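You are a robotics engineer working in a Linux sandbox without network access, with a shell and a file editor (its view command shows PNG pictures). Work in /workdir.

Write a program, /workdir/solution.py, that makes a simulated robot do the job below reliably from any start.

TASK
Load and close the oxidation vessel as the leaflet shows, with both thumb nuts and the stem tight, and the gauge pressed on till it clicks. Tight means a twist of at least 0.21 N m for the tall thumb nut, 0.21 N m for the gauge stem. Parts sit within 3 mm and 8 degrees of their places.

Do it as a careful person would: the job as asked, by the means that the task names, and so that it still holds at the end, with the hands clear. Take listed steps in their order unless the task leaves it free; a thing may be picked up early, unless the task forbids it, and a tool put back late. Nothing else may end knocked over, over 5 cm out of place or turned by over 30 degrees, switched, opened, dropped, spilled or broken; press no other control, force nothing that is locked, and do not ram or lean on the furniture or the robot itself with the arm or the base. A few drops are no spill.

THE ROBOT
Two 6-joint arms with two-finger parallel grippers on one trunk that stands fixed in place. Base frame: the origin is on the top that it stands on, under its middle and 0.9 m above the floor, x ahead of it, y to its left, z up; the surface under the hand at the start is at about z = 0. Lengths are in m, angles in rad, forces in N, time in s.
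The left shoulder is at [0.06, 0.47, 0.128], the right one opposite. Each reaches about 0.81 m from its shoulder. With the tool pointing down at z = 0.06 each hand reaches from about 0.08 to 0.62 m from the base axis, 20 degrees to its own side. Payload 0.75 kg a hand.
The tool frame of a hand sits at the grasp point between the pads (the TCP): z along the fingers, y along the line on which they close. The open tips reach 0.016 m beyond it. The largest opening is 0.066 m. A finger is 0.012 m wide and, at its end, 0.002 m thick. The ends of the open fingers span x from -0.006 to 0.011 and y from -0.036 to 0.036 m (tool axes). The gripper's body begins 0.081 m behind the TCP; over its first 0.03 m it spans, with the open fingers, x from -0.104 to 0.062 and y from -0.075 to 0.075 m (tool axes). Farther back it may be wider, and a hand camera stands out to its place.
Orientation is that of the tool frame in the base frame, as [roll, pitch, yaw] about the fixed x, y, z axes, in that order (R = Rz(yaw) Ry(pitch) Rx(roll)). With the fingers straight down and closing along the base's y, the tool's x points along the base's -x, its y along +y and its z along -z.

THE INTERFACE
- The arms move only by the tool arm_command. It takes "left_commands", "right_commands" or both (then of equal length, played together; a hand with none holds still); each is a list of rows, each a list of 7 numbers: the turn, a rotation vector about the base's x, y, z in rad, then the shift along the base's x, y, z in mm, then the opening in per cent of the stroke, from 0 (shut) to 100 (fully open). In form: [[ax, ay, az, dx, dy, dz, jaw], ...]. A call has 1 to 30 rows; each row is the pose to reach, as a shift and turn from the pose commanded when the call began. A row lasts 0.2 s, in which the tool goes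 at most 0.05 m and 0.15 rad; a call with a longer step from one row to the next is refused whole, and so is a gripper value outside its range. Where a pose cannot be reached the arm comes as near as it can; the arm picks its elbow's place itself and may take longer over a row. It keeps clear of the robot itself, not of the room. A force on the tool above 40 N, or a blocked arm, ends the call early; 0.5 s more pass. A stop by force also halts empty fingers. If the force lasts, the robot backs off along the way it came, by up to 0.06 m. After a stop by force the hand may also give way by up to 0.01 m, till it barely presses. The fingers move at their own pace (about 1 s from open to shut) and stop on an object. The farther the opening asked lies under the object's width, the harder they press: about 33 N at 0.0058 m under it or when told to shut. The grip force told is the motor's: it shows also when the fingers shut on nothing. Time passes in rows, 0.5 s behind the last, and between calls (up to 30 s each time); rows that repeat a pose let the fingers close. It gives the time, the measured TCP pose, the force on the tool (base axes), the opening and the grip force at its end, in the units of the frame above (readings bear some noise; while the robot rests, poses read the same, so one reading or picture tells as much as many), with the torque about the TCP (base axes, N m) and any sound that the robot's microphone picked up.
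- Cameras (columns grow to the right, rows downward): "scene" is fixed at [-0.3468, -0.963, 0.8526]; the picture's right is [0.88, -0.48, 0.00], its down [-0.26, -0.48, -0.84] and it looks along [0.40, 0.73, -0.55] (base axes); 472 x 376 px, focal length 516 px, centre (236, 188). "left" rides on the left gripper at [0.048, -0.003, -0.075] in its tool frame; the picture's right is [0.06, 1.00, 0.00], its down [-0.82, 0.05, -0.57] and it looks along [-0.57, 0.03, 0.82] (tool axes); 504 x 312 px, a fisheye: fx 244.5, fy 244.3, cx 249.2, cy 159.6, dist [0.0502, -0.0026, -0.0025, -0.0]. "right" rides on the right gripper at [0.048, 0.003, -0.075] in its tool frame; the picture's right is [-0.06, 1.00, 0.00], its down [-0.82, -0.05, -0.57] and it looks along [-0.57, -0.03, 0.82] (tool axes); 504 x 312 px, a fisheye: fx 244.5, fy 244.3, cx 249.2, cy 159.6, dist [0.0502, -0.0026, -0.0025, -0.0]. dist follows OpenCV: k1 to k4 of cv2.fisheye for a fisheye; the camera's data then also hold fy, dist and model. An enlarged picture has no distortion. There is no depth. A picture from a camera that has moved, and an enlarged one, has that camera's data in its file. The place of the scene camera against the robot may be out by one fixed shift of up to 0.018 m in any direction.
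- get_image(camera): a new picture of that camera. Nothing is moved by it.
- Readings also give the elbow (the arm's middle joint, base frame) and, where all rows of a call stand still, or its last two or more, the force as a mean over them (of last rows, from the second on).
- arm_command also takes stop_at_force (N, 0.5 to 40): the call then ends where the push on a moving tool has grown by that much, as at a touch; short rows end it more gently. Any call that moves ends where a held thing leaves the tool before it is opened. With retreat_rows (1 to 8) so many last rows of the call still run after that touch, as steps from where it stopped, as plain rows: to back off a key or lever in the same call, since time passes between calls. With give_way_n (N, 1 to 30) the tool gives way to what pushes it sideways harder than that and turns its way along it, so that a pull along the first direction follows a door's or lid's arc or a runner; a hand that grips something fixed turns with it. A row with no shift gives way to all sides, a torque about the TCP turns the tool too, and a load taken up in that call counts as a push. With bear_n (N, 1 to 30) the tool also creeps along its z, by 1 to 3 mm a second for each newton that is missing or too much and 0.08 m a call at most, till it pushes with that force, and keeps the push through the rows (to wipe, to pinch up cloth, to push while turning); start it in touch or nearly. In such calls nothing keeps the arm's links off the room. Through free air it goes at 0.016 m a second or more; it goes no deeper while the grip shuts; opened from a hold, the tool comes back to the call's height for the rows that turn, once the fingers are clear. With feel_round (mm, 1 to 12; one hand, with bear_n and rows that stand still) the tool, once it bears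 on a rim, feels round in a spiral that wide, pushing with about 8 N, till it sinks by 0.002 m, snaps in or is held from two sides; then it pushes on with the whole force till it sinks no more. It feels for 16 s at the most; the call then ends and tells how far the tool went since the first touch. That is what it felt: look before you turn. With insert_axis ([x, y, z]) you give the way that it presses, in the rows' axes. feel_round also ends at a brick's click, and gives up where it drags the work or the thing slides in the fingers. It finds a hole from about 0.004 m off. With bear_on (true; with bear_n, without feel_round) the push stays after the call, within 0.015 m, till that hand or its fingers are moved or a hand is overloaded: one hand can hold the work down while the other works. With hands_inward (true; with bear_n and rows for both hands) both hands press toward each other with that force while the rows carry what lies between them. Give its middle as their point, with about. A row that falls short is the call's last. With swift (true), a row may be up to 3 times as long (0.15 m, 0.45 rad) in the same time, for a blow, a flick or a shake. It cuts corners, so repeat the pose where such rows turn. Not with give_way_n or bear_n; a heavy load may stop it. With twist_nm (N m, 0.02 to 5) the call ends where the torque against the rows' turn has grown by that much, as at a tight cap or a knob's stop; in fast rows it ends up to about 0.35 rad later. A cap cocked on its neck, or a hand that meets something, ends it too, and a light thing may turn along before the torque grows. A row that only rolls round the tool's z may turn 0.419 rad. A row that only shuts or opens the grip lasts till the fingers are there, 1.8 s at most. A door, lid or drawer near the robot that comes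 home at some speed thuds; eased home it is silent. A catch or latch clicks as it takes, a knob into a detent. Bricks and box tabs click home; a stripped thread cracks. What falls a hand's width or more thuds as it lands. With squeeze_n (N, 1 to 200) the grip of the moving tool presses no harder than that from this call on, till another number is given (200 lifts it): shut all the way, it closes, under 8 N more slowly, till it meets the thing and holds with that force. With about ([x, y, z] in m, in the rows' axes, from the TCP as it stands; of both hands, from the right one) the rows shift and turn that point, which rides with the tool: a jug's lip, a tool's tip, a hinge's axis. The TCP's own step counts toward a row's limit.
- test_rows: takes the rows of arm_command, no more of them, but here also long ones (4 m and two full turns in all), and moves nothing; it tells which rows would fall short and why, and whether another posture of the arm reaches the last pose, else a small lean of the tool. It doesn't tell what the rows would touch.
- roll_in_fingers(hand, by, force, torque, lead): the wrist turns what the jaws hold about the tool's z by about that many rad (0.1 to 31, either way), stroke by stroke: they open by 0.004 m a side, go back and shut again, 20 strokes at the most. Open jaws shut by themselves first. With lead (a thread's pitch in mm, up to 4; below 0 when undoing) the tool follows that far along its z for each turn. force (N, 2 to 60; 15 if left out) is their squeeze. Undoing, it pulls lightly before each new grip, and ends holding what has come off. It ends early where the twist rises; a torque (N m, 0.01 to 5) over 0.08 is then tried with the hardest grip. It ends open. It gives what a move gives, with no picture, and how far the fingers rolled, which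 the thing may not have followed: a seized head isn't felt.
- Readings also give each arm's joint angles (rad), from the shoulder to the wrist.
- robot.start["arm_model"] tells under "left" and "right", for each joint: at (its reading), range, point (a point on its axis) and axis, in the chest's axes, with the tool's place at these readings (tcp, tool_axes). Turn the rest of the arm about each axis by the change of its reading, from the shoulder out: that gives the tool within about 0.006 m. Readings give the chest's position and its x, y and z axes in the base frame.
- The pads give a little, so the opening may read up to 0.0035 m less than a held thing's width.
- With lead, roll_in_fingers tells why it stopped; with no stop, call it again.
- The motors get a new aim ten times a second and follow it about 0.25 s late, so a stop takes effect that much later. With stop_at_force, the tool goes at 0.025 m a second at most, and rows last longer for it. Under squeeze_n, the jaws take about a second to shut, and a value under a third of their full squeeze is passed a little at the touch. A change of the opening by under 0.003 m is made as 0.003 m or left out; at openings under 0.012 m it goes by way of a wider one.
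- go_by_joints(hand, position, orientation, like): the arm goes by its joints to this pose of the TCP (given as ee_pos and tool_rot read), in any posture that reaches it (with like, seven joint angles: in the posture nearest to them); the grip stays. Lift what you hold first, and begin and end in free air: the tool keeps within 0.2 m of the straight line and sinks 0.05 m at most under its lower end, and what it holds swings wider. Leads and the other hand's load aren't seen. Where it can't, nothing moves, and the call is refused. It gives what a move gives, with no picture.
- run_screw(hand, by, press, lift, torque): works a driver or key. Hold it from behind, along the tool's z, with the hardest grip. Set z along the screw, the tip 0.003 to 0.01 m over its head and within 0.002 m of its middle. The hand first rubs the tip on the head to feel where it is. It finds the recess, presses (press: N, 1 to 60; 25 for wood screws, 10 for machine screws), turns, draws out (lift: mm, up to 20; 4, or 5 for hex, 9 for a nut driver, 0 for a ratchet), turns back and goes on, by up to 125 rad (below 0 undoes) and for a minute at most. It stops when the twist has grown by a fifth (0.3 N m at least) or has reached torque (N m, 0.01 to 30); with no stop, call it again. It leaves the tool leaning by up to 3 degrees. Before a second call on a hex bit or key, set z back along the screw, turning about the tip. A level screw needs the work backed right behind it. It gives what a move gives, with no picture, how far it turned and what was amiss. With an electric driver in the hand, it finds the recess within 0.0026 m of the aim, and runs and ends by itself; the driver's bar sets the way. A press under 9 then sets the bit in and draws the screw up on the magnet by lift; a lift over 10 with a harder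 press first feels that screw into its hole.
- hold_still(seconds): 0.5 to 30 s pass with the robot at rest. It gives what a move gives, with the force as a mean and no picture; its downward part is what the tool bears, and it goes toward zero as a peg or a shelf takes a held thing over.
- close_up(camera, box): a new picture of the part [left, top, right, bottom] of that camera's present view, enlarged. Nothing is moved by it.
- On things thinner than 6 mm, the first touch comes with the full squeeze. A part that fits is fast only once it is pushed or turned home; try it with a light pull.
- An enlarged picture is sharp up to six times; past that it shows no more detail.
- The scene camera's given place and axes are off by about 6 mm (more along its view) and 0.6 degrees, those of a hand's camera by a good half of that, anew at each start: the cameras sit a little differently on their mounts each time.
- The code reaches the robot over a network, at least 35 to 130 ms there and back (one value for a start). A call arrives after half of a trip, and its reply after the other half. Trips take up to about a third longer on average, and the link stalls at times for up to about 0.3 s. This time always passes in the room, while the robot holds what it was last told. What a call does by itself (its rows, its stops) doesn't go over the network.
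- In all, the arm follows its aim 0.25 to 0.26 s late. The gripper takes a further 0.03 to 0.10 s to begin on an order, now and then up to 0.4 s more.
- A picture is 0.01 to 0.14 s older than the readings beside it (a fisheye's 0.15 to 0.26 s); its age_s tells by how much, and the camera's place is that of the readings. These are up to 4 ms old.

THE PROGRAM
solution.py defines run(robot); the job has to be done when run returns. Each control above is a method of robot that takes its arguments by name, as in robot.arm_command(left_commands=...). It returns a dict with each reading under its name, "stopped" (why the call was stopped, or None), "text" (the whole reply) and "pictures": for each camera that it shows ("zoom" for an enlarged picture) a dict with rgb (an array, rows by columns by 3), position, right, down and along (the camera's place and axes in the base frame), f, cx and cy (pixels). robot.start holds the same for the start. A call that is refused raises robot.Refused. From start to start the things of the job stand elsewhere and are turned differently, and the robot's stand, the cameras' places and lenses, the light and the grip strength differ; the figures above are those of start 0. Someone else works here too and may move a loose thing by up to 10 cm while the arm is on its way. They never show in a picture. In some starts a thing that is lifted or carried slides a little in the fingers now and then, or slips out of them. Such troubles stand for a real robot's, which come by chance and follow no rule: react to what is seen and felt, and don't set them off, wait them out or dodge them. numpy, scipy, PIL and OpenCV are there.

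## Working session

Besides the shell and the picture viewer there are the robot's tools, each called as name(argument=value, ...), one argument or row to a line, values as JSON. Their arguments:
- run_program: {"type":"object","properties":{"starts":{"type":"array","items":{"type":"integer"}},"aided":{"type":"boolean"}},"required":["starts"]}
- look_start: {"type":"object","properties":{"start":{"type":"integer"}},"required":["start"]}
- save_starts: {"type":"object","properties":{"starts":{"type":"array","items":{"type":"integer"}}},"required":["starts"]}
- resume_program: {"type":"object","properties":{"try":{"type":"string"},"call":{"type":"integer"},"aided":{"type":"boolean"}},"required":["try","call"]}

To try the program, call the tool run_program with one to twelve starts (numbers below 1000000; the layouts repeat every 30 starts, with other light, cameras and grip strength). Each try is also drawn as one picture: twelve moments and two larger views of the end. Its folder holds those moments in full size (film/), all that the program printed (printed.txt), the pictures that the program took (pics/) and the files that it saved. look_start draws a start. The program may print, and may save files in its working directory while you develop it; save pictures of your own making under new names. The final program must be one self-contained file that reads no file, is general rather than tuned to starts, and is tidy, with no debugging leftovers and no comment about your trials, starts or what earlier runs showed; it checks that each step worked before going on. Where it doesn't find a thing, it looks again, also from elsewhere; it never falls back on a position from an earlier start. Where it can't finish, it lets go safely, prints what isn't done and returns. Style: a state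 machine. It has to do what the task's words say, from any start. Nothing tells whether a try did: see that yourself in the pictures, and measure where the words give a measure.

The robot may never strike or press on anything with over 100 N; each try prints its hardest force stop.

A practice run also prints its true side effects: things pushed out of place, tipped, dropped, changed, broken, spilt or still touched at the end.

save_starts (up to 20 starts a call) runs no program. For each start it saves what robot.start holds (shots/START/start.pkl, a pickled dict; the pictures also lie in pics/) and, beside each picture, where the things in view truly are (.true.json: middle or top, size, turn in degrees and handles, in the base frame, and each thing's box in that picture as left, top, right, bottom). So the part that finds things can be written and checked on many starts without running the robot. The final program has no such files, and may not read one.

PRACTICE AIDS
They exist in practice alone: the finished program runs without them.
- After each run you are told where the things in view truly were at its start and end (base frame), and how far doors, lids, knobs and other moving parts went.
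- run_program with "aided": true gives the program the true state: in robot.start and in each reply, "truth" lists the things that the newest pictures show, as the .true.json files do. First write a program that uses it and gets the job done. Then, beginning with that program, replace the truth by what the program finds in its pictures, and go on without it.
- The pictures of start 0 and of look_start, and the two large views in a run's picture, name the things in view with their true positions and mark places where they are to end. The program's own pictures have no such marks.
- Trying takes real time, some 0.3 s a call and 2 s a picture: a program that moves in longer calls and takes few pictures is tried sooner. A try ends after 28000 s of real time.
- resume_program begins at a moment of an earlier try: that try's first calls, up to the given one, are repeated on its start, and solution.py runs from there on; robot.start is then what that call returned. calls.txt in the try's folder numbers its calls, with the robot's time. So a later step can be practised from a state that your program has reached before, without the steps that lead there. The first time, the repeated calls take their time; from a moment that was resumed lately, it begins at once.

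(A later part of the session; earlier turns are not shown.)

View /workdir/view/m.png

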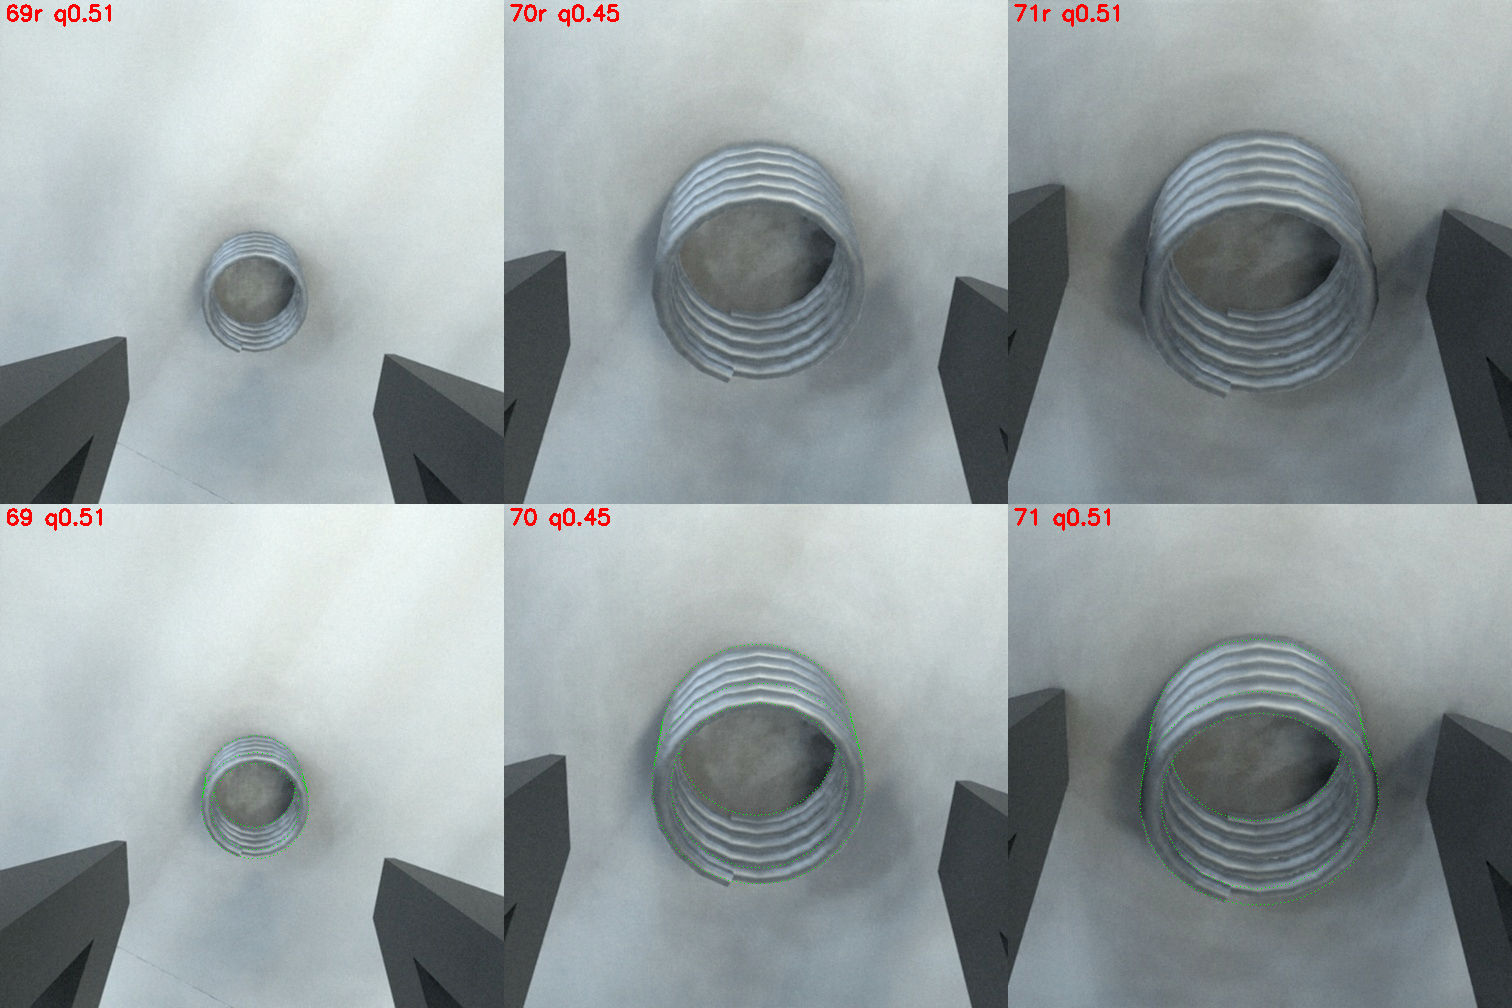

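```bash
cd /workdir; dev/lg 027_start33 53 999 "   approach|  f[0-9]+_|candidates|STATE (lift|release|check|insert|align)|\] board" | head -210
```

```text
[59 136] grasp miss [-0.88 -0.11 24.8 ] 0.0252
[61 138] grasp miss [0.07 0.06 1.61]
[62 139] TRUTH reach liner [([0.413, 0.06, 0.042], 0, 0.0, 66.0)]
[63 140] closed 0.0454 10.4
[65 142] held 0.0454 [2.47 -0. 8.91] [0.74 -1.05 1.9 ]
[65 142] STATE carry liner left
[67 146] miss [-4. 0.71 -9.56] [0.07 0.41 -0. ]
[71 154] miss [0.45 -0.22 -2.99] [0.13 -0.02 0. ]
[73 156] lowered [-0.2 0.04 57.09] wanted 59.0 0.179 [5.9, -7.8, 0.7]
[75 158] lowered [-0.06 0.72 1.55] wanted 0.0 0.6662 [0.9, -1.4, 0.9]
[75 158] TRUTH insert liner [([0.34, -0.03, 0.064], 1, 0.022, 83.0)]
[79 162] inspect liner 0.5364 [1.07 0.33 -0.49] 0.3815
[79 162] TRUTH check liner [([0.34, -0.03, 0.062], 0, 0.02, 83.0)]
[79 162] STATE plan coil left
[79 162] PLAN 0.83 left (37.6, 71, 4) tilt -15 [-0.75 1.13 1.56 0.19 0.97 -0.91] None
[79 162] STATE reach coil left
[84 171] grasp miss [-0.33 -0.25 18.11] 0.0182
[86 173] grasp miss [-1.85 0.55 0.77]
[86 173] TRUTH reach coil [([0.4, 0.187, 0.037], 0, 0.0, -177.0)]
[87 175] closed 0.0381 4.1
[89 176] held 0.0381 [1.15 0.21 9.44] [0.98 0.14 -0.25]
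[89 176] STATE carry coil left
[91 181] miss [-2.71 2.66 -9.18] [0.42 -0.51 -0. ]
[95 189] miss [0.31 0.1 0.09] [0.48 -0.71 -0. ]
[97 191] lowered [0.59 0.48 71.96] wanted 72.0 0.4923 [5.3, -6.7, 1.8]
[99 193] lowered [0.84 -1.29 19.21] wanted 15.0 2.0064 [0.4, -0.3, 1.5]
[99 193] TRUTH insert coil [([0.34, -0.029, 0.079], 1, 0.042, 122.0)]
[103 197] inspect coil 0.4833 [0.64 -1.66 -0.05] 1.1338
[103 197] TRUTH check coil [([0.339, -0.029, 0.061], 0, 0.024, 123.0)]
[103 197] STATE plan cover left
[103 197] PLAN 0.82 left (15, 14, 3) tilt -15 [-0.61 1.28 2. 0.25 0.97 -2.15] None
[103 197] STATE reach cover left
[108 208] grasp miss [-0.13 -0.49 14.27] 0.0138
[110 210] grasp miss [-0.95 -0.96 0.09]
[110 210] TRUTH reach cover [([0.325, 0.331, 0.009], 0, 0.0, -154.0)]
[111 212] closed 0.014 10.2
[113 213] held 0.014 [3.84 0.05 12.12] [-0.24 -0.15 0.69]
[113 213] STATE carry cover left
[115 220] miss [-0.62 0.66 -4.88] [-0.05 -0.43 0. ]
[118 226] miss [0.38 -0.04 1.78] [-0.1 -0.39 -0. ]
[120 227] lowered [-0.38 -0.24 0.43] wanted 0.0 0.4733 [2.9, -2.9, 8.6]
[120 227] TRUTH insert cover [([0.339, -0.03, 0.11], 0, 0.101, 72.0)]
[124 231] inspect cover 0.654 [-0.67 -0.35 -0.23] 0.4581
[124 231] TRUTH check cover [([0.34, -0.03, 0.11], 0, 0.101, 72.0)]
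[124 231] STATE plan spring left
[124 231] PLAN 0.60 left (22.4, 8, 4) tilt -30 [-0.72 0.58 0.91 -0.08 0.72 0.05] None
[124 231] STATE reach spring left
[129 241] grasp miss [-1.9 0.14 26.5 ] 0.0229
[131 244] grasp miss [-1.04 0.22 23.05] 0.0229
[133 245] grasp miss [1.03 2.12 3.05]
[134 246] TRUTH reach spring [([0.531, 0.032, 0.008], 0, 0.0, -159.0)]
[135 248] closed 0.021 3.9
[137 249] held 0.021 [8.18 1.77 15.3 ] [-0.65 1.07 -0.85]
[137 249] STATE carry spring left
[138 252] STOP arm_command stopped in row 7 (left hand): the held thing left the tool; the commanded pose is now the measured one
[138 252] NOTE arm_command heard thud
[138 252] NOTE arm_command stopped in row 7 (left hand) the held thing left the tool; the commanded pose is now the measured one
[138 252] big miss left [118. 27.5 -22.5] [4.1 0.6 36.1] q0 [-0.73 0.58 0.83 -0.07 0.82 0.04] q [-0.78 0.72 0.77 -0.27 1.11 0.46] dq [106. -125. -165. 249. -88. -581.]
[138 252] TROUBLE carry the left arm was stopped: stopped in row 7 (left hand): the held thing left the tool; the commanded pose is now the measured one [([0.432, 0.01, 0.008], 180, 0.0, -71.0)]
[138 252] STATE recover spring left
[141 256] STATE find spring left
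[143 259] located spring 0.55 [0.43 0.01 0.01] 0.0
[143 259] TRUTH find spring [([0.432, 0.01, 0.008], 180, 0.0, -71.0)]
[143 259] STATE plan spring left
[143 259] PLAN 0.58 left (22.4, 8, 4) tilt -15 [-0.78 0.44 0.58 -0.3 1.37 1.32] None
[143 259] STATE reach spring left
[148 267] grasp miss [-3.02 0.21 18.63] 0.021
[151 273] grasp miss [0.5 -0.78 23.97] 0.021
[153 274] grasp miss [0.52 -2.22 4.83]
[154 275] TRUTH reach spring [([0.432, 0.01, 0.008], 180, 0.0, -71.0)]
[155 278] closed 0.0221 7.7
[157 279] held 0.0221 [4.15 0.47 10.77] [-0.21 -1.15 -0.25]
[157 279] STATE carry spring left
[159 284] miss [-0.82 0.49 -10.87] [0.02 0.09 0. ]
[161 287] miss [0.85 -0.21 -0.22] [-0.01 -0.17 -0. ]
[164 293] miss [0.81 -0.58 1.9 ] [0.07 -0.15 0. ]
[167 299] miss [-0.34 -0.67 -0.06] [0.36 0.2 0. ]
[169 300] lowered [0.26 -0.35 -0.87] wanted 0.0 1.0271 [1.2, -0.9, 7.7]
[169 300] TRUTH insert spring [([0.339, -0.03, 0.118], 180, 0.11, -13.0)]
[173 304] inspect spring 0.5203 [-0.96 -1.06 -1.39] 1.374
[173 304] TRUTH check spring [([0.34, -0.029, 0.118], 180, 0.11, -12.0)]
[173 304] STATE plan ring left
[173 304] PLAN 0.72 left (5.7, 2, 1.5) tilt 0 [-1.17 1.27 1.94 -0.04 0.91 -1.46] None
[173 304] STATE reach ring left
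[178 314] grasp miss [-0.69 -0.2 8. ] 0.0085
[180 315] grasp miss [-1.14 0.16 1.11]
[180 315] TRUTH reach ring [([0.17, 0.19, 0.018], 0, 0.016, -76.0)]
[181 316] closed 0.0053 12.1
[183 318] held 0.0053 [3.39 26.55 14.44] [-1.14 -0.59 0.2 ]
[183 318] STATE carry ring left
[186 327] miss [-3.52 -0.57 -18.86] [0.03 0.19 -0. ]
[188 330] miss [0.84 -0.3 0.61] [0.03 -0.25 -0. ]
[192 338] miss [-0.01 -0.47 -1.39] [-0.29 -0.09 0. ]
[194 340] lowered [-0.6 0.58 20.17] wanted 22.0 0.4514 [5.5, -8.3, 1.8]
[194 340] TRUTH insert ring [([0.339, -0.029, 0.111], 0, 0.109, 111.0)]
[198 344] inspect ring 0.3837 [0.02 0.75 15.34] 7.8581
[198 344] TRUTH check ring [([0.34, -0.03, 0.103], 17, 0.09, 109.0)]
[198 344] STATE plan head left
[199 350] PLAN 0.75 right (56, 26, 10) tilt 0 [0.49 1.06 1.63 -0.01 0.99 -1.04] None
[199 350] STATE reach head right
[205 362] grasp miss [0.16 -0.25 40.72] 0.0408
[207 364] grasp miss [-0.04 0.54 1.21]
[207 364] TRUTH reach head [([0.417, -0.286, 0.025], 0, 0.0, 1.0)]
[208 365] closed 0.0557 27.9
[210 366] held 0.0557 [3.37 -0.13 5.93] [-0.47 0.25 -0.1 ]
[210 366] STATE carry head right
[212 372] miss [-1.64 -1.72 -16.33] [-0.86 -0.53 -0.12]
[214 376] miss [-0.36 -0.44 1.42] [0.04 0.04 0.52]
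[216 377] lowered [0.4 0.4 9.36] wanted 9.0 0.1479 [3.5, 6.5, -3.4]
[218 379] lowered [0.2 0.07 0.98] wanted 0.0 0.1723 [1.7, 4.2, 4.2]
[218 379] TRUTH insert head [([0.341, -0.03, 0.117], 0, 0.092, 90.0)]
[222 383] inspect head 0.7098 [0.24 -0.01 1.28] 0.3871
[222 383] TRUTH check head [([0.341, -0.029, 0.117], 0, 0.092, 90.0)]
[222 383] STATE plan washer right
[223 390] PLAN 0.43 left (20, 1, 3.5) tilt 0 [-1.18 1.15 1.78 -0.05 0.95 -1.47] None
[223 390] STATE reach washer left
[228 400] grasp miss [0.45 -0.55 11.37] 0.0105
[230 401] grasp miss [0.2 -0.39 0.23]
[230 401] TRUTH reach washer [([0.188, 0.122, 0.017], 0, 0.016, -76.0), ([0.2, 0.073, 0.017], 0, 0.016, -76.0)]
[231 403] closed 0.0196 6.4
[233 404] held 0.0196 [2.52 0.12 11.43] [0.23 -0.68 0.29]
[233 404] STATE carry washer left
[235 409] miss [-0.75 -0.76 -10.71] [1.53 -0.3 -0. ]
[237 412] miss [-0.4 -0.17 -2.25] [-0.24 0.32 -0. ]
[239 414] lowered [-0.41 0.25 3.66] wanted 3.5 0.3708 [1.1, -0.3, 1.2]
[239 414] TRUTH insert washer [([0.34, 0.032, 0.106], 1, 0.104, -17.0), ([0.199, 0.075, 0.017], 0, 0.016, -76.0)]
[243 418] inspect washer 0.7223 [-0.71 0.8 0.88] 0.9482
[243 418] TRUTH check washer [([0.34, 0.031, 0.101], 0, 0.1, -18.0), ([0.199, 0.075, 0.017], 0, 0.016, -76.0)]
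[243 418] STATE plan washer left
[244 423] PLAN 0.40 right (20, 1, 3.5) tilt 0 [1.33 0.52 0.7 -0.01 1.39 -1.98] None
[244 423] STATE reach washer right
[250 436] grasp miss [0.35 -0.6 9.69] 0.0105
[252 437] grasp miss [0.14 -0.87 1.23]
[252 437] TRUTH reach washer [([0.34, 0.031, 0.101], 0, 0.1, -18.0), ([0.199, 0.075, 0.017], 0, 0.016, -76.0)]
[253 439] closed 0.0196 5.1
[255 440] held 0.0196 [3.55 -0.18 8.82] [-0.13 2.96 -0.09]
[255 440] STATE carry washer right
[257 446] miss [2.85 -0.59 -10.21] [-0.88 0.1 -0. ]
[262 458] miss [0.19 -0.53 -0.26] [-0.11 0.08 -0. ]
[264 459] lowered [0.14 -0.24 5.18] wanted 3.5 0.2224 [-1.0, 0.5, 4.0]
[264 459] TRUTH insert washer [([0.34, 0.031, 0.103], 2, 0.102, -18.0), ([0.341, -0.092, 0.105], 3, 0.104, -166.0)]
[268 463] inspect washer 0.7783 [-0.43 0. 1.73] 0.7549
[268 463] TRUTH check washer [([0.34, 0.031, 0.101], 0, 0.1, -18.0), ([0.34, -0.092, 0.101], 0, 0.1, -162.0)]
[268 463] STATE plan nut right
[268 463] PLAN 0.46 right (27.8, 34, 4) tilt -60 [0.81 1.07 1.77 -0.59 0.68 -2.48] (array([340. , 194.73, 0. ]), (0.0))
[268 463] STATE reach nut right
[273 476] grasp miss [-0.1 0.43 24.14] 0.0246
[275 478] grasp miss [1.39 -0.44 -0.77]
[275 478] TRUTH reach nut [([0.429, -0.206, 0.012], 78, -0.008, -14.0), ([0.461, -0.094, 0.014], 90, 0.0, -47.0)]
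[276 479] closed 0.0266 28.0
[278 480] held 0.0266 [3.96 -0.2 10.5 ] [-0.06 -0.38 -0.24]
[278 480] STATE set_down nut right
[281 490] setting [0.34 0.2 0.03] 0.4304
[282 492] set [0.34 0.2 -0. ] 0.4979
[285 496] STATE plan nut right
[287 503] PLAN 0.81 left (27.8, 34, 4) tilt 0 [-0.75 1.12 1.67 -0.05 1.03 -1.01] None
[287 503] STATE reach nut left
[292 512] grasp miss [0.4 -0.81 13.58] 0.0161
[294 513] grasp miss [0.15 0.33 -0.38]
[294 513] TRUTH reach nut [([0.34, 0.198, 0.02], 0, 0.0, -178.0), ([0.461, -0.094, 0.014], 90, 0.0, -47.0)]
[295 514] closed 0.0263 28.2
[297 516] held 0.0263 [-0.36 -0.13 12.08] [-0.26 1.13 -0.5 ]
[297 516] STATE carry nut left
[299 520] miss [-1.84 -1.17 -10.03] [-0.48 0.61 0. ]
[303 529] miss [1.04 0.09 0.97] [-0.23 -0.1 0. ]
[305 532] miss [0.18 -0.03 -1. ] [-0.2 0.13 -0. ]
[307 534] lowered [-0.8 0.59 5.67] wanted 7.2 0.9556 [6.0, -5.9, 3.1]
[307 534] TRUTH insert nut [([0.34, 0.032, 0.129], 0, 0.109, -117.0), ([0.461, -0.094, 0.014], 90, 0.0, -47.0)]
[307 534] STATE screw nut left
[308 538] stroke 4.9808 [340.94 30.18 151.87] 0.0263 [-0.36, 0.06, 0.05] [1.2, 0.2, -3.6]
[313 548] stroke 4.1557 [342.14 29.66 151.6 ] 0.0269 [-0.23, -0.09, 0.09] [-0.7, 1.4, 0.2]
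[318 558] stroke 3.3289 [342.76 29.89 151.43] 0.0269 [-0.04, 0.01, 0.06] [2.4, -2.4, -0.6]
[323 568] stroke 2.5009 [341.86 30.13 149.29] 0.0269 [-0.11, 0.06, 0.07] [0.3, 0.6, 0.4]
[327 578] stroke 1.6746 [340.58 30.95 147.38] 0.0269 [-0.08, -0.04, 0.07] [-0.5, 3.0, 0.2]
[332 588] stroke 0.8477 [342.15 30.11 146.16] 0.0269 [-0.19, -0.13, 0.12] [-0.6, 1.9, 0.1]
[336 597] stroke 0.2009 [340.38 30.37 145.59] 0.0269 [-0.01, -0.04, 0.06] [-0.7, 4.0, 0.5]
[340 600] inspect nut 0.3636 [-1.05 0.78 -3.75] 1.2685
[340 600] TRUTH check nut [([0.34, 0.032, 0.122], 0, 0.102, 70.0), ([0.461, -0.094, 0.014], 90, 0.0, -47.0)]
[340 600] STATE plan nut left
[341 611] PLAN 0.43 right (27.8, 34, 4) tilt 90 [0.75 0.57 0.8 0.07 1.33 1.61] (array([427.41, -295.83, 11.99]), (84.0))
[341 611] STATE reach nut right
[348 626] grasp miss [-0.33 -0.51 23.6 ] 0.0239
[350 628] grasp miss [0.27 -1.25 1.3 ]
[350 628] TRUTH reach nut [([0.34, 0.032, 0.122], 0, 0.102, 70.0), ([0.461, -0.094, 0.014], 90, 0.0, -47.0)]
[351 629] closed 0.0266 27.9
[353 631] held 0.0266 [3.39 -0.19 12.2 ] [0.16 -0.95 0.05]
[353 631] STATE set_down nut right
[355 635] setting [0.43 -0.29 0.04] 0.079
[356 637] set [0.43 -0.29 0.01] 84.3687
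[359 641] STATE plan nut right
[359 641] PLAN 0.98 right (27.8, 34, 4) tilt -44 [0.88 0.94 1.67 -0.78 1.14 -0.88] (array([415. , -280.27, 0. ]), (0.0))
[359 641] STATE reach nut right
[365 657] grasp miss [0.74 -0.64 22.78] 0.024
[367 658] grasp miss [0.64 0.26 0. ]
[367 658] TRUTH reach nut [([0.34, 0.032, 0.122], 0, 0.102, 70.0), ([0.412, -0.283, 0.012], 78, -0.011, -117.0)]
[368 659] closed 0.0263 27.9
[370 660] held 0.0263 [4.09 -0.11 11.3 ] [0.42 -0.62 0.2 ]
[370 660] STATE set_down nut right
[372 666] setting [0.42 -0.28 0.02] 0.6427
[373 668] set [0.42 -0.28 0. ] 0.5387
[376 671] STATE plan nut right
[376 671] PLAN 0.98 right (27.8, 34, 4) tilt 0 [0.5 1.08 1.61 -0.01 1.03 -1.03] None
[376 671] STATE reach nut right
[381 679] grasp miss [-0.46 -0.33 16.02] 0.0161
[383 680] grasp miss [-1.24 -0.69 0.82]
[383 680] TRUTH reach nut [([0.34, 0.032, 0.122], 0, 0.102, 70.0), ([0.417, -0.278, 0.02], 0, 0.0, -123.0)]
[384 681] closed 0.0263 27.8
[386 683] held 0.0263 [-0.78 -0.03 12.42] [-0.11 1. -0.32]
[386 683] STATE carry nut right
[388 689] miss [0.49 -3.52 -8.47] [-0.41 -0.46 -0. ]
```

```bash
cd /workdir; W=400 dev/lg 027_start33 389 480 "   approach|candidates|STATE (lift|release|check|insert|align)|\] board" | head -80; ls runs/027_start33
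```

```text
[392 697] f166_NUT q 0.48 n 234 p [341.3 -92. 116. ] d [-0. 0. -0.] lean 0.2
[392 697] f167_mix q 0.62 n 637 p [340.5 -30.8 -0.2] d [-0.2 0.1 0.1] lean 0.5
[392 697] miss [-1.01 -0.08 -1.83] [0.02 0.19 -0. ]
[396 706] f168_NUT q 0.50 n 227 p [339.8 -92. 115.3] d [-0. -0. 0.] lean 0.2
[396 706] f169_mix q 0.63 n 655 p [340.5 -31. -0. ] d [-0.1 -0.2 0.2] lean 0.5
[396 706] miss [0.32 -0.33 -0.99] [-0.14 -0.12 0. ]
[398 708] f170_NUT q 0.52 n 234 p [340. -92.3 107.8] d [0.4 -0. 0.2] lean 1.1
[398 708] f171_mix q 0.61 n 608 p [340.7 -30.9 -0.3] d [0.2 0.1 -0.2] lean 0.5
[398 708] lowered [-0.22 0.01 5.67] wanted 7.2 1.0687 [-0.2, 2.0, 8.6]
[398 708] TRUTH insert nut [([0.34, 0.032, 0.122], 0, 0.102, 70.0), ([0.34, -0.092, 0.129], 0, 0.109, -34.0)]
[398 708] STATE screw nut right
[399 713] stroke 5.0031 [340.98 -92.47 152.7 ] 0.0263 [0.14, -0.32, 0.09] [-3.9, -3.6, 0.9]
[404 723] stroke 4.178 [340.88 -91.87 155.62] 0.0269 [-0.05, 0.06, 0.04] [0.4, 1.3, 3.9]
[409 734] stroke 3.3534 [340.79 -90.88 149.7 ] 0.0269 [0.18, -0.15, 0.08] [-1.6, 0.6, 0.1]
[414 744] stroke 2.5296 [341.18 -90.88 152.43] 0.0269 [-0.05, -0.03, 0.09] [0.8, 2.5, 2.1]
[419 754] stroke 1.7055 [340.99 -90.08 146.42] 0.0269 [0.01, 0.04, 0.1] [1.4, 4.5, 0.3]
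[424 764] stroke 0.8819 [341.28 -91.27 149.97] 0.0269 [-0.03, 0.12, 0.07] [2.5, 3.8, 0.6]
[429 774] stroke 0.2033 [339.48 -90.57 145.16] 0.0269 [0.12, -0.11, 0.07] [1.6, 3.3, 0.3]
[429 774] STATE tighten nut right
[432 834] STOP roll_in_fingers the force on the tool changed by as much as was asked; the commanded pose is now the measured one
[432 834] twist the force on the tool changed by as much as was asked; the commanded pose is now the measured one 3.84 3 [337.62 -84.91 149.67] [0.95 0.94 1.03 -0.01 1.5 1.12]
[432 834] TROUBLE tighten the nut does not come tight [([0.34, 0.032, 0.122], 0, 0.102, 71.0), ([0.34, -0.092, 0.122], 0, 0.102, -35.0)]
[432 834] STATE recover nut right
[434 837] STATE plan nut right
[434 837] PLAN 0.98 right (27.8, 34, 4) tilt 0 [0.94 0.98 1.07 -0.01 1.47 -0.58] None
[434 837] STATE reach nut right
[437 843] f172_NUT q 0.32 n 231 p [340.9 -94.4 106.2] d [1.5 -2.1 -3. ] lean 0.1
[441 852] f173_NUT q 0.37 n 414 p [340.5 -92.3 101.9] d [-0.4 2.2 -4.3] lean 0.4
[441 852] grasp miss [-1.88 1.3 20.33] 0.0161
[443 855] f174_NUT q 0.41 n 428 p [340.8 -92.6 101.7] d [0.3 -0.3 -0.2] lean 0.4
[443 855] grasp miss [0.56 0.72 17.54] 0.0161
[445 856] f175_NUT q 0.43 n 431 p [341. -92.6 101.2] d [0.1 0.2 -0.5] lean 0.7
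[445 856] grasp miss [-0.32 0.5 0.24]
[445 856] TRUTH reach nut [([0.34, 0.032, 0.122], 0, 0.102, 71.0), ([0.34, -0.092, 0.122], 0, 0.102, -35.0)]
[446 857] closed 0.0263 27.7
[447 859] STOP arm_command stopped in row 4 (right hand): the held thing left the tool; the commanded pose is now the measured one
[447 859] NOTE arm_command stopped in row 4 (right hand) the held thing left the tool; the commanded pose is now the measured one
[447 859] TROUBLE lift the nut is not in the hand [([0.34, 0.032, 0.122], 0, 0.102, 71.0), ([0.34, -0.092, 0.122], 0, 0.102, -35.0)]
[447 859] STATE recover nut right
[450 862] STATE find nut right
calls.txt
cp
film
film.png
fits
log.txt
pics
printed.txt
solution.py
```

```bash
cd /workdir; W=400 dev/lg 027_start48 0 999 "   approach|  f[0-9]+_|candidates|STATE (lift|release|check|insert|align)|\] board|grasp miss|\] miss|closed|held|lowered" | sed -n 14,200p
```

```text
[52 112] located washer 0.82 [0.21 0.38 0.02] 0.0
[52 112] located gasket 0.62 [0.21 -0.05 0.02] 0.0
[52 112] located spring 0.53 [0.19 0.16 0.01] 0.0
[52 112] located liner 0.49 [0.32 0.2 0.04] 1.0
[52 112] STATE plan liner left
[52 112] PLAN 1.00 left (46, 78, 6) tilt 0 [-0.81 1.21 1.65 0.05 1.12 -1.06] None
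[52 112] STATE reach liner left
[60 146] TRUTH reach liner [([0.323, 0.198, 0.042], 0, 0.0, 58.0)]
[63 149] STATE carry liner left
[63 149] TROUBLE carry there is no clear way for the left arm [([0.321, 0.199, 0.081], 0, 0.039, 58.0)]
[63 149] STATE recover liner left
[64 151] STATE carry liner left
[64 151] TROUBLE carry there is no clear way for the left arm [([0.322, 0.199, 0.111], 0, 0.069, 58.0)]
[64 151] STATE recover liner left
[65 152] STATE carry liner left
[74 169] TRUTH insert liner [([0.289, 0.119, 0.062], 0, 0.02, -137.0)]
[78 173] inspect liner 0.4591 [-0.32 1.71 -1.27] 0.8
[78 173] TRUTH check liner [([0.289, 0.119, 0.062], 0, 0.02, -137.0)]
[78 173] STATE plan coil left
[78 173] PLAN 1.00 left (37.6, 71, 4) tilt 0 [-0.38 1.32 1.82 0.06 1.07 -0.35] None
[78 173] STATE reach coil left
[86 187] TRUTH reach coil [([0.375, 0.352, 0.037], 0, 0.0, -168.0)]
[89 191] STATE carry coil left
[107 227] TRUTH insert coil [([0.29, 0.12, 0.077], 0, 0.039, 13.0)]
[111 231] inspect coil 0.5233 [0.03 0.27 0.11] 0.6164
[111 231] TRUTH check coil [([0.29, 0.12, 0.061], 0, 0.024, 11.0)]
[111 231] STATE plan cover left
[111 231] PLAN 1.00 left (15, 14, 3) tilt 0 [-0.76 0.88 1.36 0.06 1.09 -0.75] None
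[111 231] STATE reach cover left
[120 247] TRUTH reach cover [([0.398, 0.161, 0.009], 0, 0.0, -2.0)]
[123 250] STATE carry cover left
[139 284] TRUTH insert cover [([0.291, 0.12, 0.109], 0, 0.101, 177.0)]
[143 289] inspect cover 0.6231 [1.66 0.1 0.51] 0.6545
[143 289] TRUTH check cover [([0.29, 0.122, 0.11], 0, 0.101, 176.0)]
[143 289] STATE plan spring left
[143 289] PLAN 0.96 left (22.4, 8, 4) tilt 0 [-1.2 1.21 1.92 0.06 0.86 -0.14] None
[143 289] STATE reach spring left
[150 302] TRUTH reach spring [([0.186, 0.163, 0.008], 0, 0.0, -103.0)]
[152 309] TROUBLE lift the spring is not in the hand [([0.186, 0.163, 0.008], 0, 0.0, -100.0)]
[152 309] STATE recover spring left
[155 313] STATE find spring left
[157 316] located spring 0.43 [0.19 0.16 0.01] 0.0
[157 316] TRUTH find spring [([0.186, 0.163, 0.008], 0, 0.0, -100.0)]
[157 316] STATE plan spring left
[157 316] PLAN 0.97 left (22.4, 8, 4) tilt 0 [-1.2 1.2 1.91 0.06 0.86 -0.14] None
[157 316] STATE reach spring left
[164 327] TRUTH reach spring [([0.186, 0.163, 0.008], 0, 0.0, -100.0)]
[165 333] TROUBLE lift the fingers have missed the spring [([0.186, 0.163, 0.008], 0, 0.0, -100.0)]
[165 333] STATE recover spring left
[168 337] STATE plan spring left
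[168 337] PLAN 0.22 left (22.4, 8, 4) tilt 0 [-1.21 1.21 1.94 0.06 0.83 2.2 ] None
[168 337] STATE reach spring left
[175 350] TRUTH reach spring [([0.186, 0.163, 0.008], 0, 0.0, -100.0)]
[178 356] STATE carry spring left
[189 378] TRUTH insert spring [([0.29, 0.122, 0.118], 2, 0.11, -4.0)]
[193 382] inspect spring 0.7234 [-2.03 0.42 -5.47] 1.8491
[193 382] TRUTH check spring [([0.29, 0.122, 0.118], 0, 0.11, -3.0)]
[193 382] STATE plan ring left
[193 382] PLAN 0.72 left (5.7, 2, 1.5) tilt 0 [-0.34 1.77 2.48 0.06 0.86 -0.18] None
[193 382] STATE reach ring left
[201 395] TRUTH reach ring [([0.22, 0.446, 0.018], 0, 0.016, -101.0)]
[204 398] STATE carry ring left
[213 414] TRUTH insert ring [([0.29, 0.12, 0.113], 0, 0.111, 97.0)]
[217 418] inspect ring 0.8377 [-0.84 -0. -0.56] 0.9573
[217 418] TRUTH check ring [([0.29, 0.119, 0.09], 0, 0.088, 96.0)]
[217 418] STATE plan head left
[217 418] PLAN 0.55 left (56, 26, 10) tilt 15 [-1.02 0.47 0.63 -0.14 1.24 -2.3 ] None
[217 418] STATE reach head left
[225 435] TRUTH reach head [([0.353, -0.063, 0.025], 0, 0.0, -39.0)]
[228 438] STATE carry head left
[242 466] TRUTH insert head [([0.29, 0.12, 0.117], 0, 0.092, -91.0)]
[246 470] inspect head 0.7529 [-0.14 0.68 0.39] 0.7145
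[246 470] TRUTH check head [([0.29, 0.12, 0.117], 0, 0.092, -91.0)]
[246 470] STATE plan washer left
[246 470] PLAN 0.44 left (20, 1, 3.5) tilt 0 [-0.82 1.63 2.39 0.06 0.82 -0.61] None
[246 470] STATE reach washer left
[253 480] TRUTH reach washer [([0.207, 0.377, 0.017], 0, 0.016, -101.0), ([0.198, 0.328, 0.017], 0, 0.016, -101.0)]
[256 484] STATE carry washer left
[262 494] TRUTH insert washer [([0.207, 0.377, 0.017], 0, 0.016, -101.0), ([0.29, 0.182, 0.105], 1, 0.104, -10.0)]
[266 497] inspect washer 0.7631 [-0.39 0.38 0.05] 1.0492
[266 497] TRUTH check washer [([0.207, 0.377, 0.017], 0, 0.016, -101.0), ([0.29, 0.182, 0.101], 0, 0.1, -10.0)]
[266 497] STATE plan washer left
[266 497] PLAN 0.43 left (20, 1, 3.5) tilt 0 [-0.58 1.72 2.46 0.06 0.83 -0.38] None
[266 497] STATE reach washer left
[273 509] TRUTH reach washer [([0.207, 0.377, 0.017], 0, 0.016, -101.0), ([0.29, 0.182, 0.101], 0, 0.1, -10.0)]
[276 512] STATE carry washer left
[287 536] TRUTH insert washer [([0.29, 0.059, 0.105], 6, 0.103, 169.0), ([0.29, 0.182, 0.101], 0, 0.1, -10.0)]
[291 540] inspect washer 0.6753 [0.21 -0.29 2.05] 2.4482
[291 540] TRUTH check washer [([0.29, 0.058, 0.101], 0, 0.1, 169.0), ([0.29, 0.182, 0.101], 0, 0.1, -10.0)]
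[291 540] STATE plan nut left
[292 547] PLAN 0.83 right (27.8, 34, 4) tilt -44 [0.67 0.96 1.71 0.81 0.96 1.12] (array([140. , -30.41, 0. ]), (0.0))
[292 547] STATE reach nut right
[301 564] TRUTH reach nut [([0.293, -0.108, 0.012], 78, -0.008, -149.0), ([0.392, 0.051, 0.012], 77, -0.006, -11.0)]
[304 567] STATE set_down nut right
[307 577] setting [0.14 -0.03 0.03] 0.6789
[308 579] set [0.14 -0.03 0. ] 0.39
[311 582] STATE plan nut right
[312 589] PLAN 0.89 left (27.8, 34, 4) tilt 0 [-1.42 0.78 1.11 0.06 1.24 -2.2 ] None
[312 589] STATE reach nut left
[319 601] TRUTH reach nut [([0.142, -0.028, 0.02], 0, 0.0, 49.0), ([0.392, 0.051, 0.012], 77, -0.006, -11.0)]
[322 604] STATE carry nut left
[329 617] TRUTH insert nut [([0.29, 0.182, 0.129], 0, 0.109, 80.0), ([0.392, 0.051, 0.012], 77, -0.006, -11.0)]
[329 617] STATE screw nut left
[330 621] stroke 4.9925 [291.21 180.04 153.12] 0.0261 [-0.11, 0.08, 0.1] [0.6, 2.9, 7.4]
[335 631] stroke 4.1699 [291.78 179.68 155.49] 0.0269 [0.13, 0.05, 0.08] [3.2, -2.1, -0.1]
[340 641] stroke 3.3463 [292.27 179.83 149.56] 0.0269 [-0.23, -0.09, 0.07] [0.4, 1.0, 0.5]
[345 651] stroke 2.5238 [291. 179.78 151.69] 0.0269 [0.09, 0.01, 0.09] [1.3, -1.6, 0.4]
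[350 662] stroke 1.7024 [292.1 179.76 146.86] 0.0269 [0.14, 0.0, 0.09] [1.2, -1.9, 2.1]
[355 673] stroke 0.8807 [292.59 179.18 153.99] 0.0269 [0.06, 0.05, 0.09] [2.2, -2.7, 0.7]
[360 682] stroke 0.2018 [292.42 180.32 145.47] 0.0269 [0.05, 0.13, 0.09] [1.7, -1.6, 3.3]
[364 686] inspect nut 0.4576 [0.03 0.03 0.49] 0.174
[364 686] TRUTH check nut [([0.29, 0.182, 0.122], 0, 0.102, -110.0), ([0.392, 0.051, 0.012], 77, -0.006, -11.0)]
[364 686] STATE plan nut left
[364 686] PLAN 0.47 left (27.8, 34, 4) tilt 90 [-0.91 0.58 0.84 -0.02 1.4 -0.72] (array([347.07, 285.95, 11.99]), (84.0))
[364 686] STATE reach nut left
[371 706] TRUTH reach nut [([0.29, 0.182, 0.122], 0, 0.102, -110.0), ([0.392, 0.051, 0.012], 77, -0.006, -11.0)]
[374 709] STATE set_down nut left
[377 717] setting [0.35 0.29 0.04] 0.207
[378 719] set [0.35 0.29 0.01] 84.1096
[381 723] STATE plan nut left
[381 723] PLAN 0.97 left (27.8, 34, 4) tilt -44 [-0.26 0.8 1.42 -0.37 1.54 -0.56] (array([365. , 294.59, 0. ]), (0.0))
[381 723] STATE reach nut left
[391 744] TRUTH reach nut [([0.29, 0.182, 0.122], 0, 0.102, -110.0), ([0.364, 0.295, 0.012], 78, -0.008, 163.0)]
[394 747] STATE set_down nut left
[396 754] setting [0.37 0.3 0.02] 0.8319
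[397 755] set [0.37 0.29 -0. ] 0.2369
[400 759] STATE plan nut left
[400 759] PLAN 0.98 left (27.8, 34, 4) tilt 0 [-0.54 1.21 1.82 0.06 0.97 1.03] None
[400 759] STATE reach nut left
[407 769] TRUTH reach nut [([0.29, 0.182, 0.122], 0, 0.102, -110.0), ([0.365, 0.295, 0.02], 0, 0.0, 79.0)]
[410 771] STATE carry nut left
[417 786] TRUTH insert nut [([0.29, 0.182, 0.122], 0, 0.102, -110.0), ([0.29, 0.058, 0.129], 0, 0.109, -131.0)]
[417 786] STATE screw nut left
[418 790] stroke 5.0078 [291.54 56.37 152.78] 0.0261 [-0.35, 0.05, 0.1] [-1.5, 3.2, 1.4]
[423 801] stroke 4.1819 [291.06 56.14 155.83] 0.0269 [0.2, 0.02, 0.08] [1.4, -1.7, 2.6]
[428 811] stroke 3.3566 [291.28 56.05 149.09] 0.0269 [0.1, 0.01, 0.06] [2.3, -5.4, 3.2]
[433 821] stroke 2.5325 [292.06 55.3 152.52] 0.0269 [0.14, -0.01, 0.09] [2.4, -4.7, 0.7]
[438 832] stroke 1.7088 [291.69 55.93 145.13] 0.0269 [0.12, 0.01, 0.1] [3.8, -6.2, 1.1]
[443 844] stroke 0.8867 [291.86 55.5 151.21] 0.0269 [0.0, -0.05, 0.07] [2.9, -4.3, -2.5]
[448 854] stroke 0.2035 [292.38 55.48 144.73] 0.0269 [-0.17, -0.04, 0.09] [1.5, -4.4, 1.1]
[448 854] STATE tighten nut left
[451 930] twist None 4.136 4 [295.13 52.69 124.38] [-1.09 0.9 1.06 0.09 1.46 3.05]
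[452 997] twist None 0.803 3 [297.51 52.82 132.55] [-1.09 0.9 1.03 0.09 1.49 2.68]
[453 1051] STOP roll_in_fingers the twist at the wrist rose to the torque asked for
[453 1051] twist the twist at the wrist rose to the torque asked for 0.349 2 [291.31 52.73 128.55] [-1.1 0.9 1.03 0.1 1.5 0.86]
[457 1055] inspect nut 0.4256 [-0.7 0.56 -2.9 ] 0.6555
[457 1055] TRUTH check nut [([0.29, 0.182, 0.122], 0, 0.102, -95.0), ([0.29, 0.058, 0.122], 0, 0.102, -131.0)]
[457 1055] STATE plan nut left
[457 1055] PLAN 0.99 left (27.8, 34, 4) tilt 0 [-0.92 1.31 1.57 0.06 1.31 -2.22] None
[457 1055] STATE reach nut left
[461 1065] inspect nut 0.4797 [0.4 0.07 -2.8 ] 0.2699
[463 1069] inspect nut 0.4923 [0.12 -0.04 -0.23] 0.305
[465 1071] inspect nut 0.4642 [-0.44 -0.1 -0.63] 0.9267
[465 1071] TRUTH reach nut [([0.29, 0.182, 0.122], 0, 0.102, -95.0), ([0.29, 0.058, 0.122], 0, 0.102, -131.0)]
[465 1071] STATE tighten nut left
[468 1109] STOP roll_in_fingers the twist at the wrist rose to the torque asked for
[468 1109] twist the twist at the wrist rose to the torque asked for 3.054 3 [291.54 179.13 148.33] [-0.92 1.28 1.53 0.05 1.36 1.14]
[472 1113] inspect nut 0.3768 [-0.6 -0.33 -1.19] 0.6707
[472 1113] TRUTH check nut [([0.29, 0.182, 0.122], 0, 0.102, 165.0), ([0.29, 0.058, 0.122], 0, 0.102, -130.0)]
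[472 1113] STATE plan gasket left
[472 1113] PLAN 0.82 left (24, 1, 3.5) tilt 0 [-1.33 0.6 0.85 0.06 1.33 1.77] None
[472 1113] STATE reach gasket left
[479 1125] TRUTH reach gasket [([0.205, -0.055, 0.017], 0, 0.016, -86.0)]
[482 1128] STATE carry gasket left
[490 1146] TRUTH insert gasket [([0.29, 0.121, 0.139], 3, 0.137, 27.0)]
[494 1150] inspect gasket 0.8458 [-0.79 -0.78 -1.46] 1.8087
[494 1150] TRUTH check gasket [([0.291, 0.12, 0.133], 0, 0.132, 28.0)]
[494 1150] STATE plan stem left
[494 1150] PLAN 0.60 left (18.5, 54, 4) tilt 52 [-1.83 1.19 2.21 1.76 0.55 -2.36] (array([140. , 144.59, 0. ]), (0.0))
[494 1150] STATE reach stem left
[501 1166] TRUTH reach stem [([0.086, 0.059, 0.012], 96, -0.005, 117.0)]
[504 1169] STATE set_down stem left
[507 1177] setting [0.14 0.14 0.02] 0.9598
[508 1179] set [0.14 0.14 0. ] 0.3081
[511 1183] STATE plan stem left
[511 1183] PLAN 0.97 left (27.6, 10, 4) tilt 0 [-1.36 1.21 1.91 0.06 0.87 -0.05] None
[511 1183] STATE reach stem left
[519 1197] TRUTH reach stem [([0.134, 0.145, 0.031], 0, 0.0, 180.0)]
[522 1200] STATE carry stem left
[540 1240] TRUTH insert stem [([0.29, 0.12, 0.17], 0, 0.14, -45.0)]
[540 1240] STATE screw stem left
[541 1245] stroke 4.0597 [293.88 116.92 157.71] 0.0269 [-0.15, 0.02, 0.12] [2.2, 0.7, 4.3]
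[546 1255] stroke 3.2359 [293.38 116.94 160.31] 0.0273 [-0.05, 0.03, 0.09] [1.7, 0.7, -0.3]
[551 1265] stroke 2.4109 [292.96 117.31 152.58] 0.0273 [-0.05, -0.04, 0.09] [1.7, 0.8, 0.7]
[556 1275] stroke 1.5864 [292.96 117.07 157.75] 0.0273 [0.03, 0.04, 0.08] [3.3, -1.2, 0.5]
[561 1286] stroke 0.764 [294.77 116.54 152.35] 0.0273 [-0.23, 0.01, 0.1] [2.7, 0.3, 0.3]
[566 1294] STOP arm_command stopped in row 6 (left hand): the torque grew by the amount asked; the commanded pose is now the measured one
```

```bash
cd /workdir; W=500 dev/lg 027_start48 560 999 "   approach|candidates" | head -70; W=300 dev/lg 027_start48 420 453 "xxx" | head -50; grep -n "roll_in" runs/027_start48/calls.txt | head; cat runs/027_start48/printed.txt | tail -20
```

```text
[561 1286] stroke 0.764 [294.77 116.54 152.35] 0.0273 [-0.23, 0.01, 0.1] [2.7, 0.3, 0.3]
[566 1294] STOP arm_command stopped in row 6 (left hand): the torque grew by the amount asked; the commanded pose is now the measured one
[566 1294] NOTE arm_command stopped in row 6 (left hand) the torque grew by the amount asked; the commanded pose is now the measured one
[566 1294] stroke 0.4743 [281.74 120.43 155.85] 0.0226 [0.07, 0.05, -0.16] [-0.3, -0.5, 2.4]
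[566 1294] STATE tighten stem left
[569 1298] STOP roll_in_fingers the grip shut on nothing
[569 1298] twist the grip shut on nothing 0.0 0 [274.35 114.69 153.86] [-1.04 1.14 1.31 0.03 1.45 -1.19]
[569 1298] TROUBLE tighten the stem does not come tight [([0.29, 0.12, 0.164], 0, 0.134, -52.0)]
[569 1298] STATE recover stem left
[572 1302] STATE plan stem left
[572 1302] PLAN 0.98 left (27.6, 10, 4) tilt 0 [-1.01 1.16 1.32 0.06 1.41 2.14] None
[572 1302] STATE reach stem left
[576 1312] f220_STEM q 0.68 n 300 p [292.5 118.7 133.9] d [0.8 -1.2 -6.1] lean 0.6
[578 1316] f221_STEM q 0.58 n 534 p [292.6 118.3 133.9] d [0.2 -0.4 0.1] lean 0.8
[578 1316] grasp miss [1.31 0.5 62.35] 0.0625
[580 1318] f222_STEM q 0.54 n 450 p [292.5 118.1 132. ] d [-0.4 -0.3 -1.9] lean 0.8
[580 1318] grasp miss [1.83 0.13 1.77]
[581 1319] TRUTH reach stem [([0.29, 0.12, 0.164], 0, 0.134, -52.0)]
[581 1319] STATE lift stem left
[582 1320] closed 0.0269 31.1
[583 1322] TROUBLE lift the stem is not in the hand [([0.29, 0.12, 0.164], 0, 0.134, -52.0)]
[583 1322] STATE recover stem left
[586 1326] STATE find stem left
[621 1374] located stem 0.32 [0.31 0.11 0.01] 94.0
[621 1374] TRUTH find stem [([0.29, 0.12, 0.164], 0, 0.134, -52.0)]
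[621 1374] STATE plan stem right
[621 1374] TROUBLE plan no arm can take the stem to its place [([0.29, 0.12, 0.164], 0, 0.134, -52.0)]
[621 1374] STATE recover stem right
[621 1374] CRASH Traceback (most recent call last):
 File "solution.py", line 1825, in run
 try: job.run()
 ~~~~~~~^^
 File "solution.py", line 1411, in run
 self.state = self.state()
 ~~~~~~~~~~^^
 File "solution.py", line 1812, in watched
 try: nxt=state(self)
 ~~~~~^^^^^^
 File "solution.py", line 1728, in recover
 arm.open_to(self.move.hold.opening, squeeze_n=200)
 ^^^^^^^^^^^^^^^^^^^^^^
AttributeError: 'NoneType' object has no attribute 'opening'

[423 801] stroke 4.1819 [291.06 56.14 155.83] 0.0269 [0.2, 0.02, 0.08] [1.4, -1.7, 2.6]
[428 811] stroke 3.3566 [291.28 56.05 149.09] 0.0269 [0.1, 0.01, 0.06] [2.3, -5.4, 3.2]
[433 821] stroke 2.5325 [292.06 55.3 152.52] 0.0269 [0.14, -0.01, 0.09] [2.4, -4.7, 0.7]
[438 832] stroke 1.7088 [291.69 55.93 145.13] 0.0269 [0.12, 0.01, 0.1] [3.8, -6.2, 1.1]
[443 844] stroke 0.8867 [291.86 55.5 151.21] 0.0269 [0.0, -0.05, 0.07] [2.9, -4.3, -2.5]
[448 854] stroke 0.2035 [292.38 55.48 144.73] 0.0269 [-0.17, -0.04, 0.09] [1.5, -4.4, 1.1]
[448 854] STATE tighten nut left
[451 930] twist None 4.136 4 [295.13 52.69 124.38] [-1.09 0.9 1.06 0.09 1.46 3.05]
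[452 997] twist None 0.803 3 [297.51 52.82 132.55] [-1.09 0.9 1.03 0.09 1.49 2.68]
[453 1051] STOP roll_in_fingers the twist at the wrist rose to the torque asked for
[453 1051] twist the twist at the wrist rose to the torque asked for 0.349 2 [291.31 52.73 128.55] [-1.1 0.9 1.03 0.1 1.5 0.86]
[453 1051] STATE release nut left
 File "solution.py", line 1825, in run
 try: job.run()
 ~~~~~~~^^
 File "solution.py", line 1411, in run
 self.state = self.state()
 ~~~~~~~~~~^^
 File "solution.py", line 1812, in watched
 try: nxt=state(self)
 ~~~~~^^^^^^
 File "solution.py", line 1728, in recover
 arm.open_to(self.move.hold.opening, squeeze_n=200)
 ^^^^^^^^^^^^^^^^^^^^^^
AttributeError: 'NoneType' object has no attribute 'opening'

451:451 929.6 s roll_in_fingers
452:452 997.4 s roll_in_fingers
453:453 1051.0 s roll_in_fingers
468:468 1108.8 s roll_in_fingers
569:569 1298.3 s roll_in_fingers
lift: the spring is not in the hand
lift: the fingers have missed the spring
tighten: the stem does not come tight
lift: the stem is not in the hand
plan: no arm can take the stem to its place
Traceback (most recent call last):
  File "solution.py", line 1825, in run
    try: job.run()
         ~~~~~~~^^
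  File "solution.py", line 1411, in run
    self.state = self.state()
                 ~~~~~~~~~~^^
  File "solution.py", line 1812, in watched
    try: nxt=state(self)
             ~~~~~^^^^^^
  File "solution.py", line 1728, in recover
    arm.open_to(self.move.hold.opening, squeeze_n=200)
                ^^^^^^^^^^^^^^^^^^^^^^
AttributeError: 'NoneType' object has no attribute 'opening'
```

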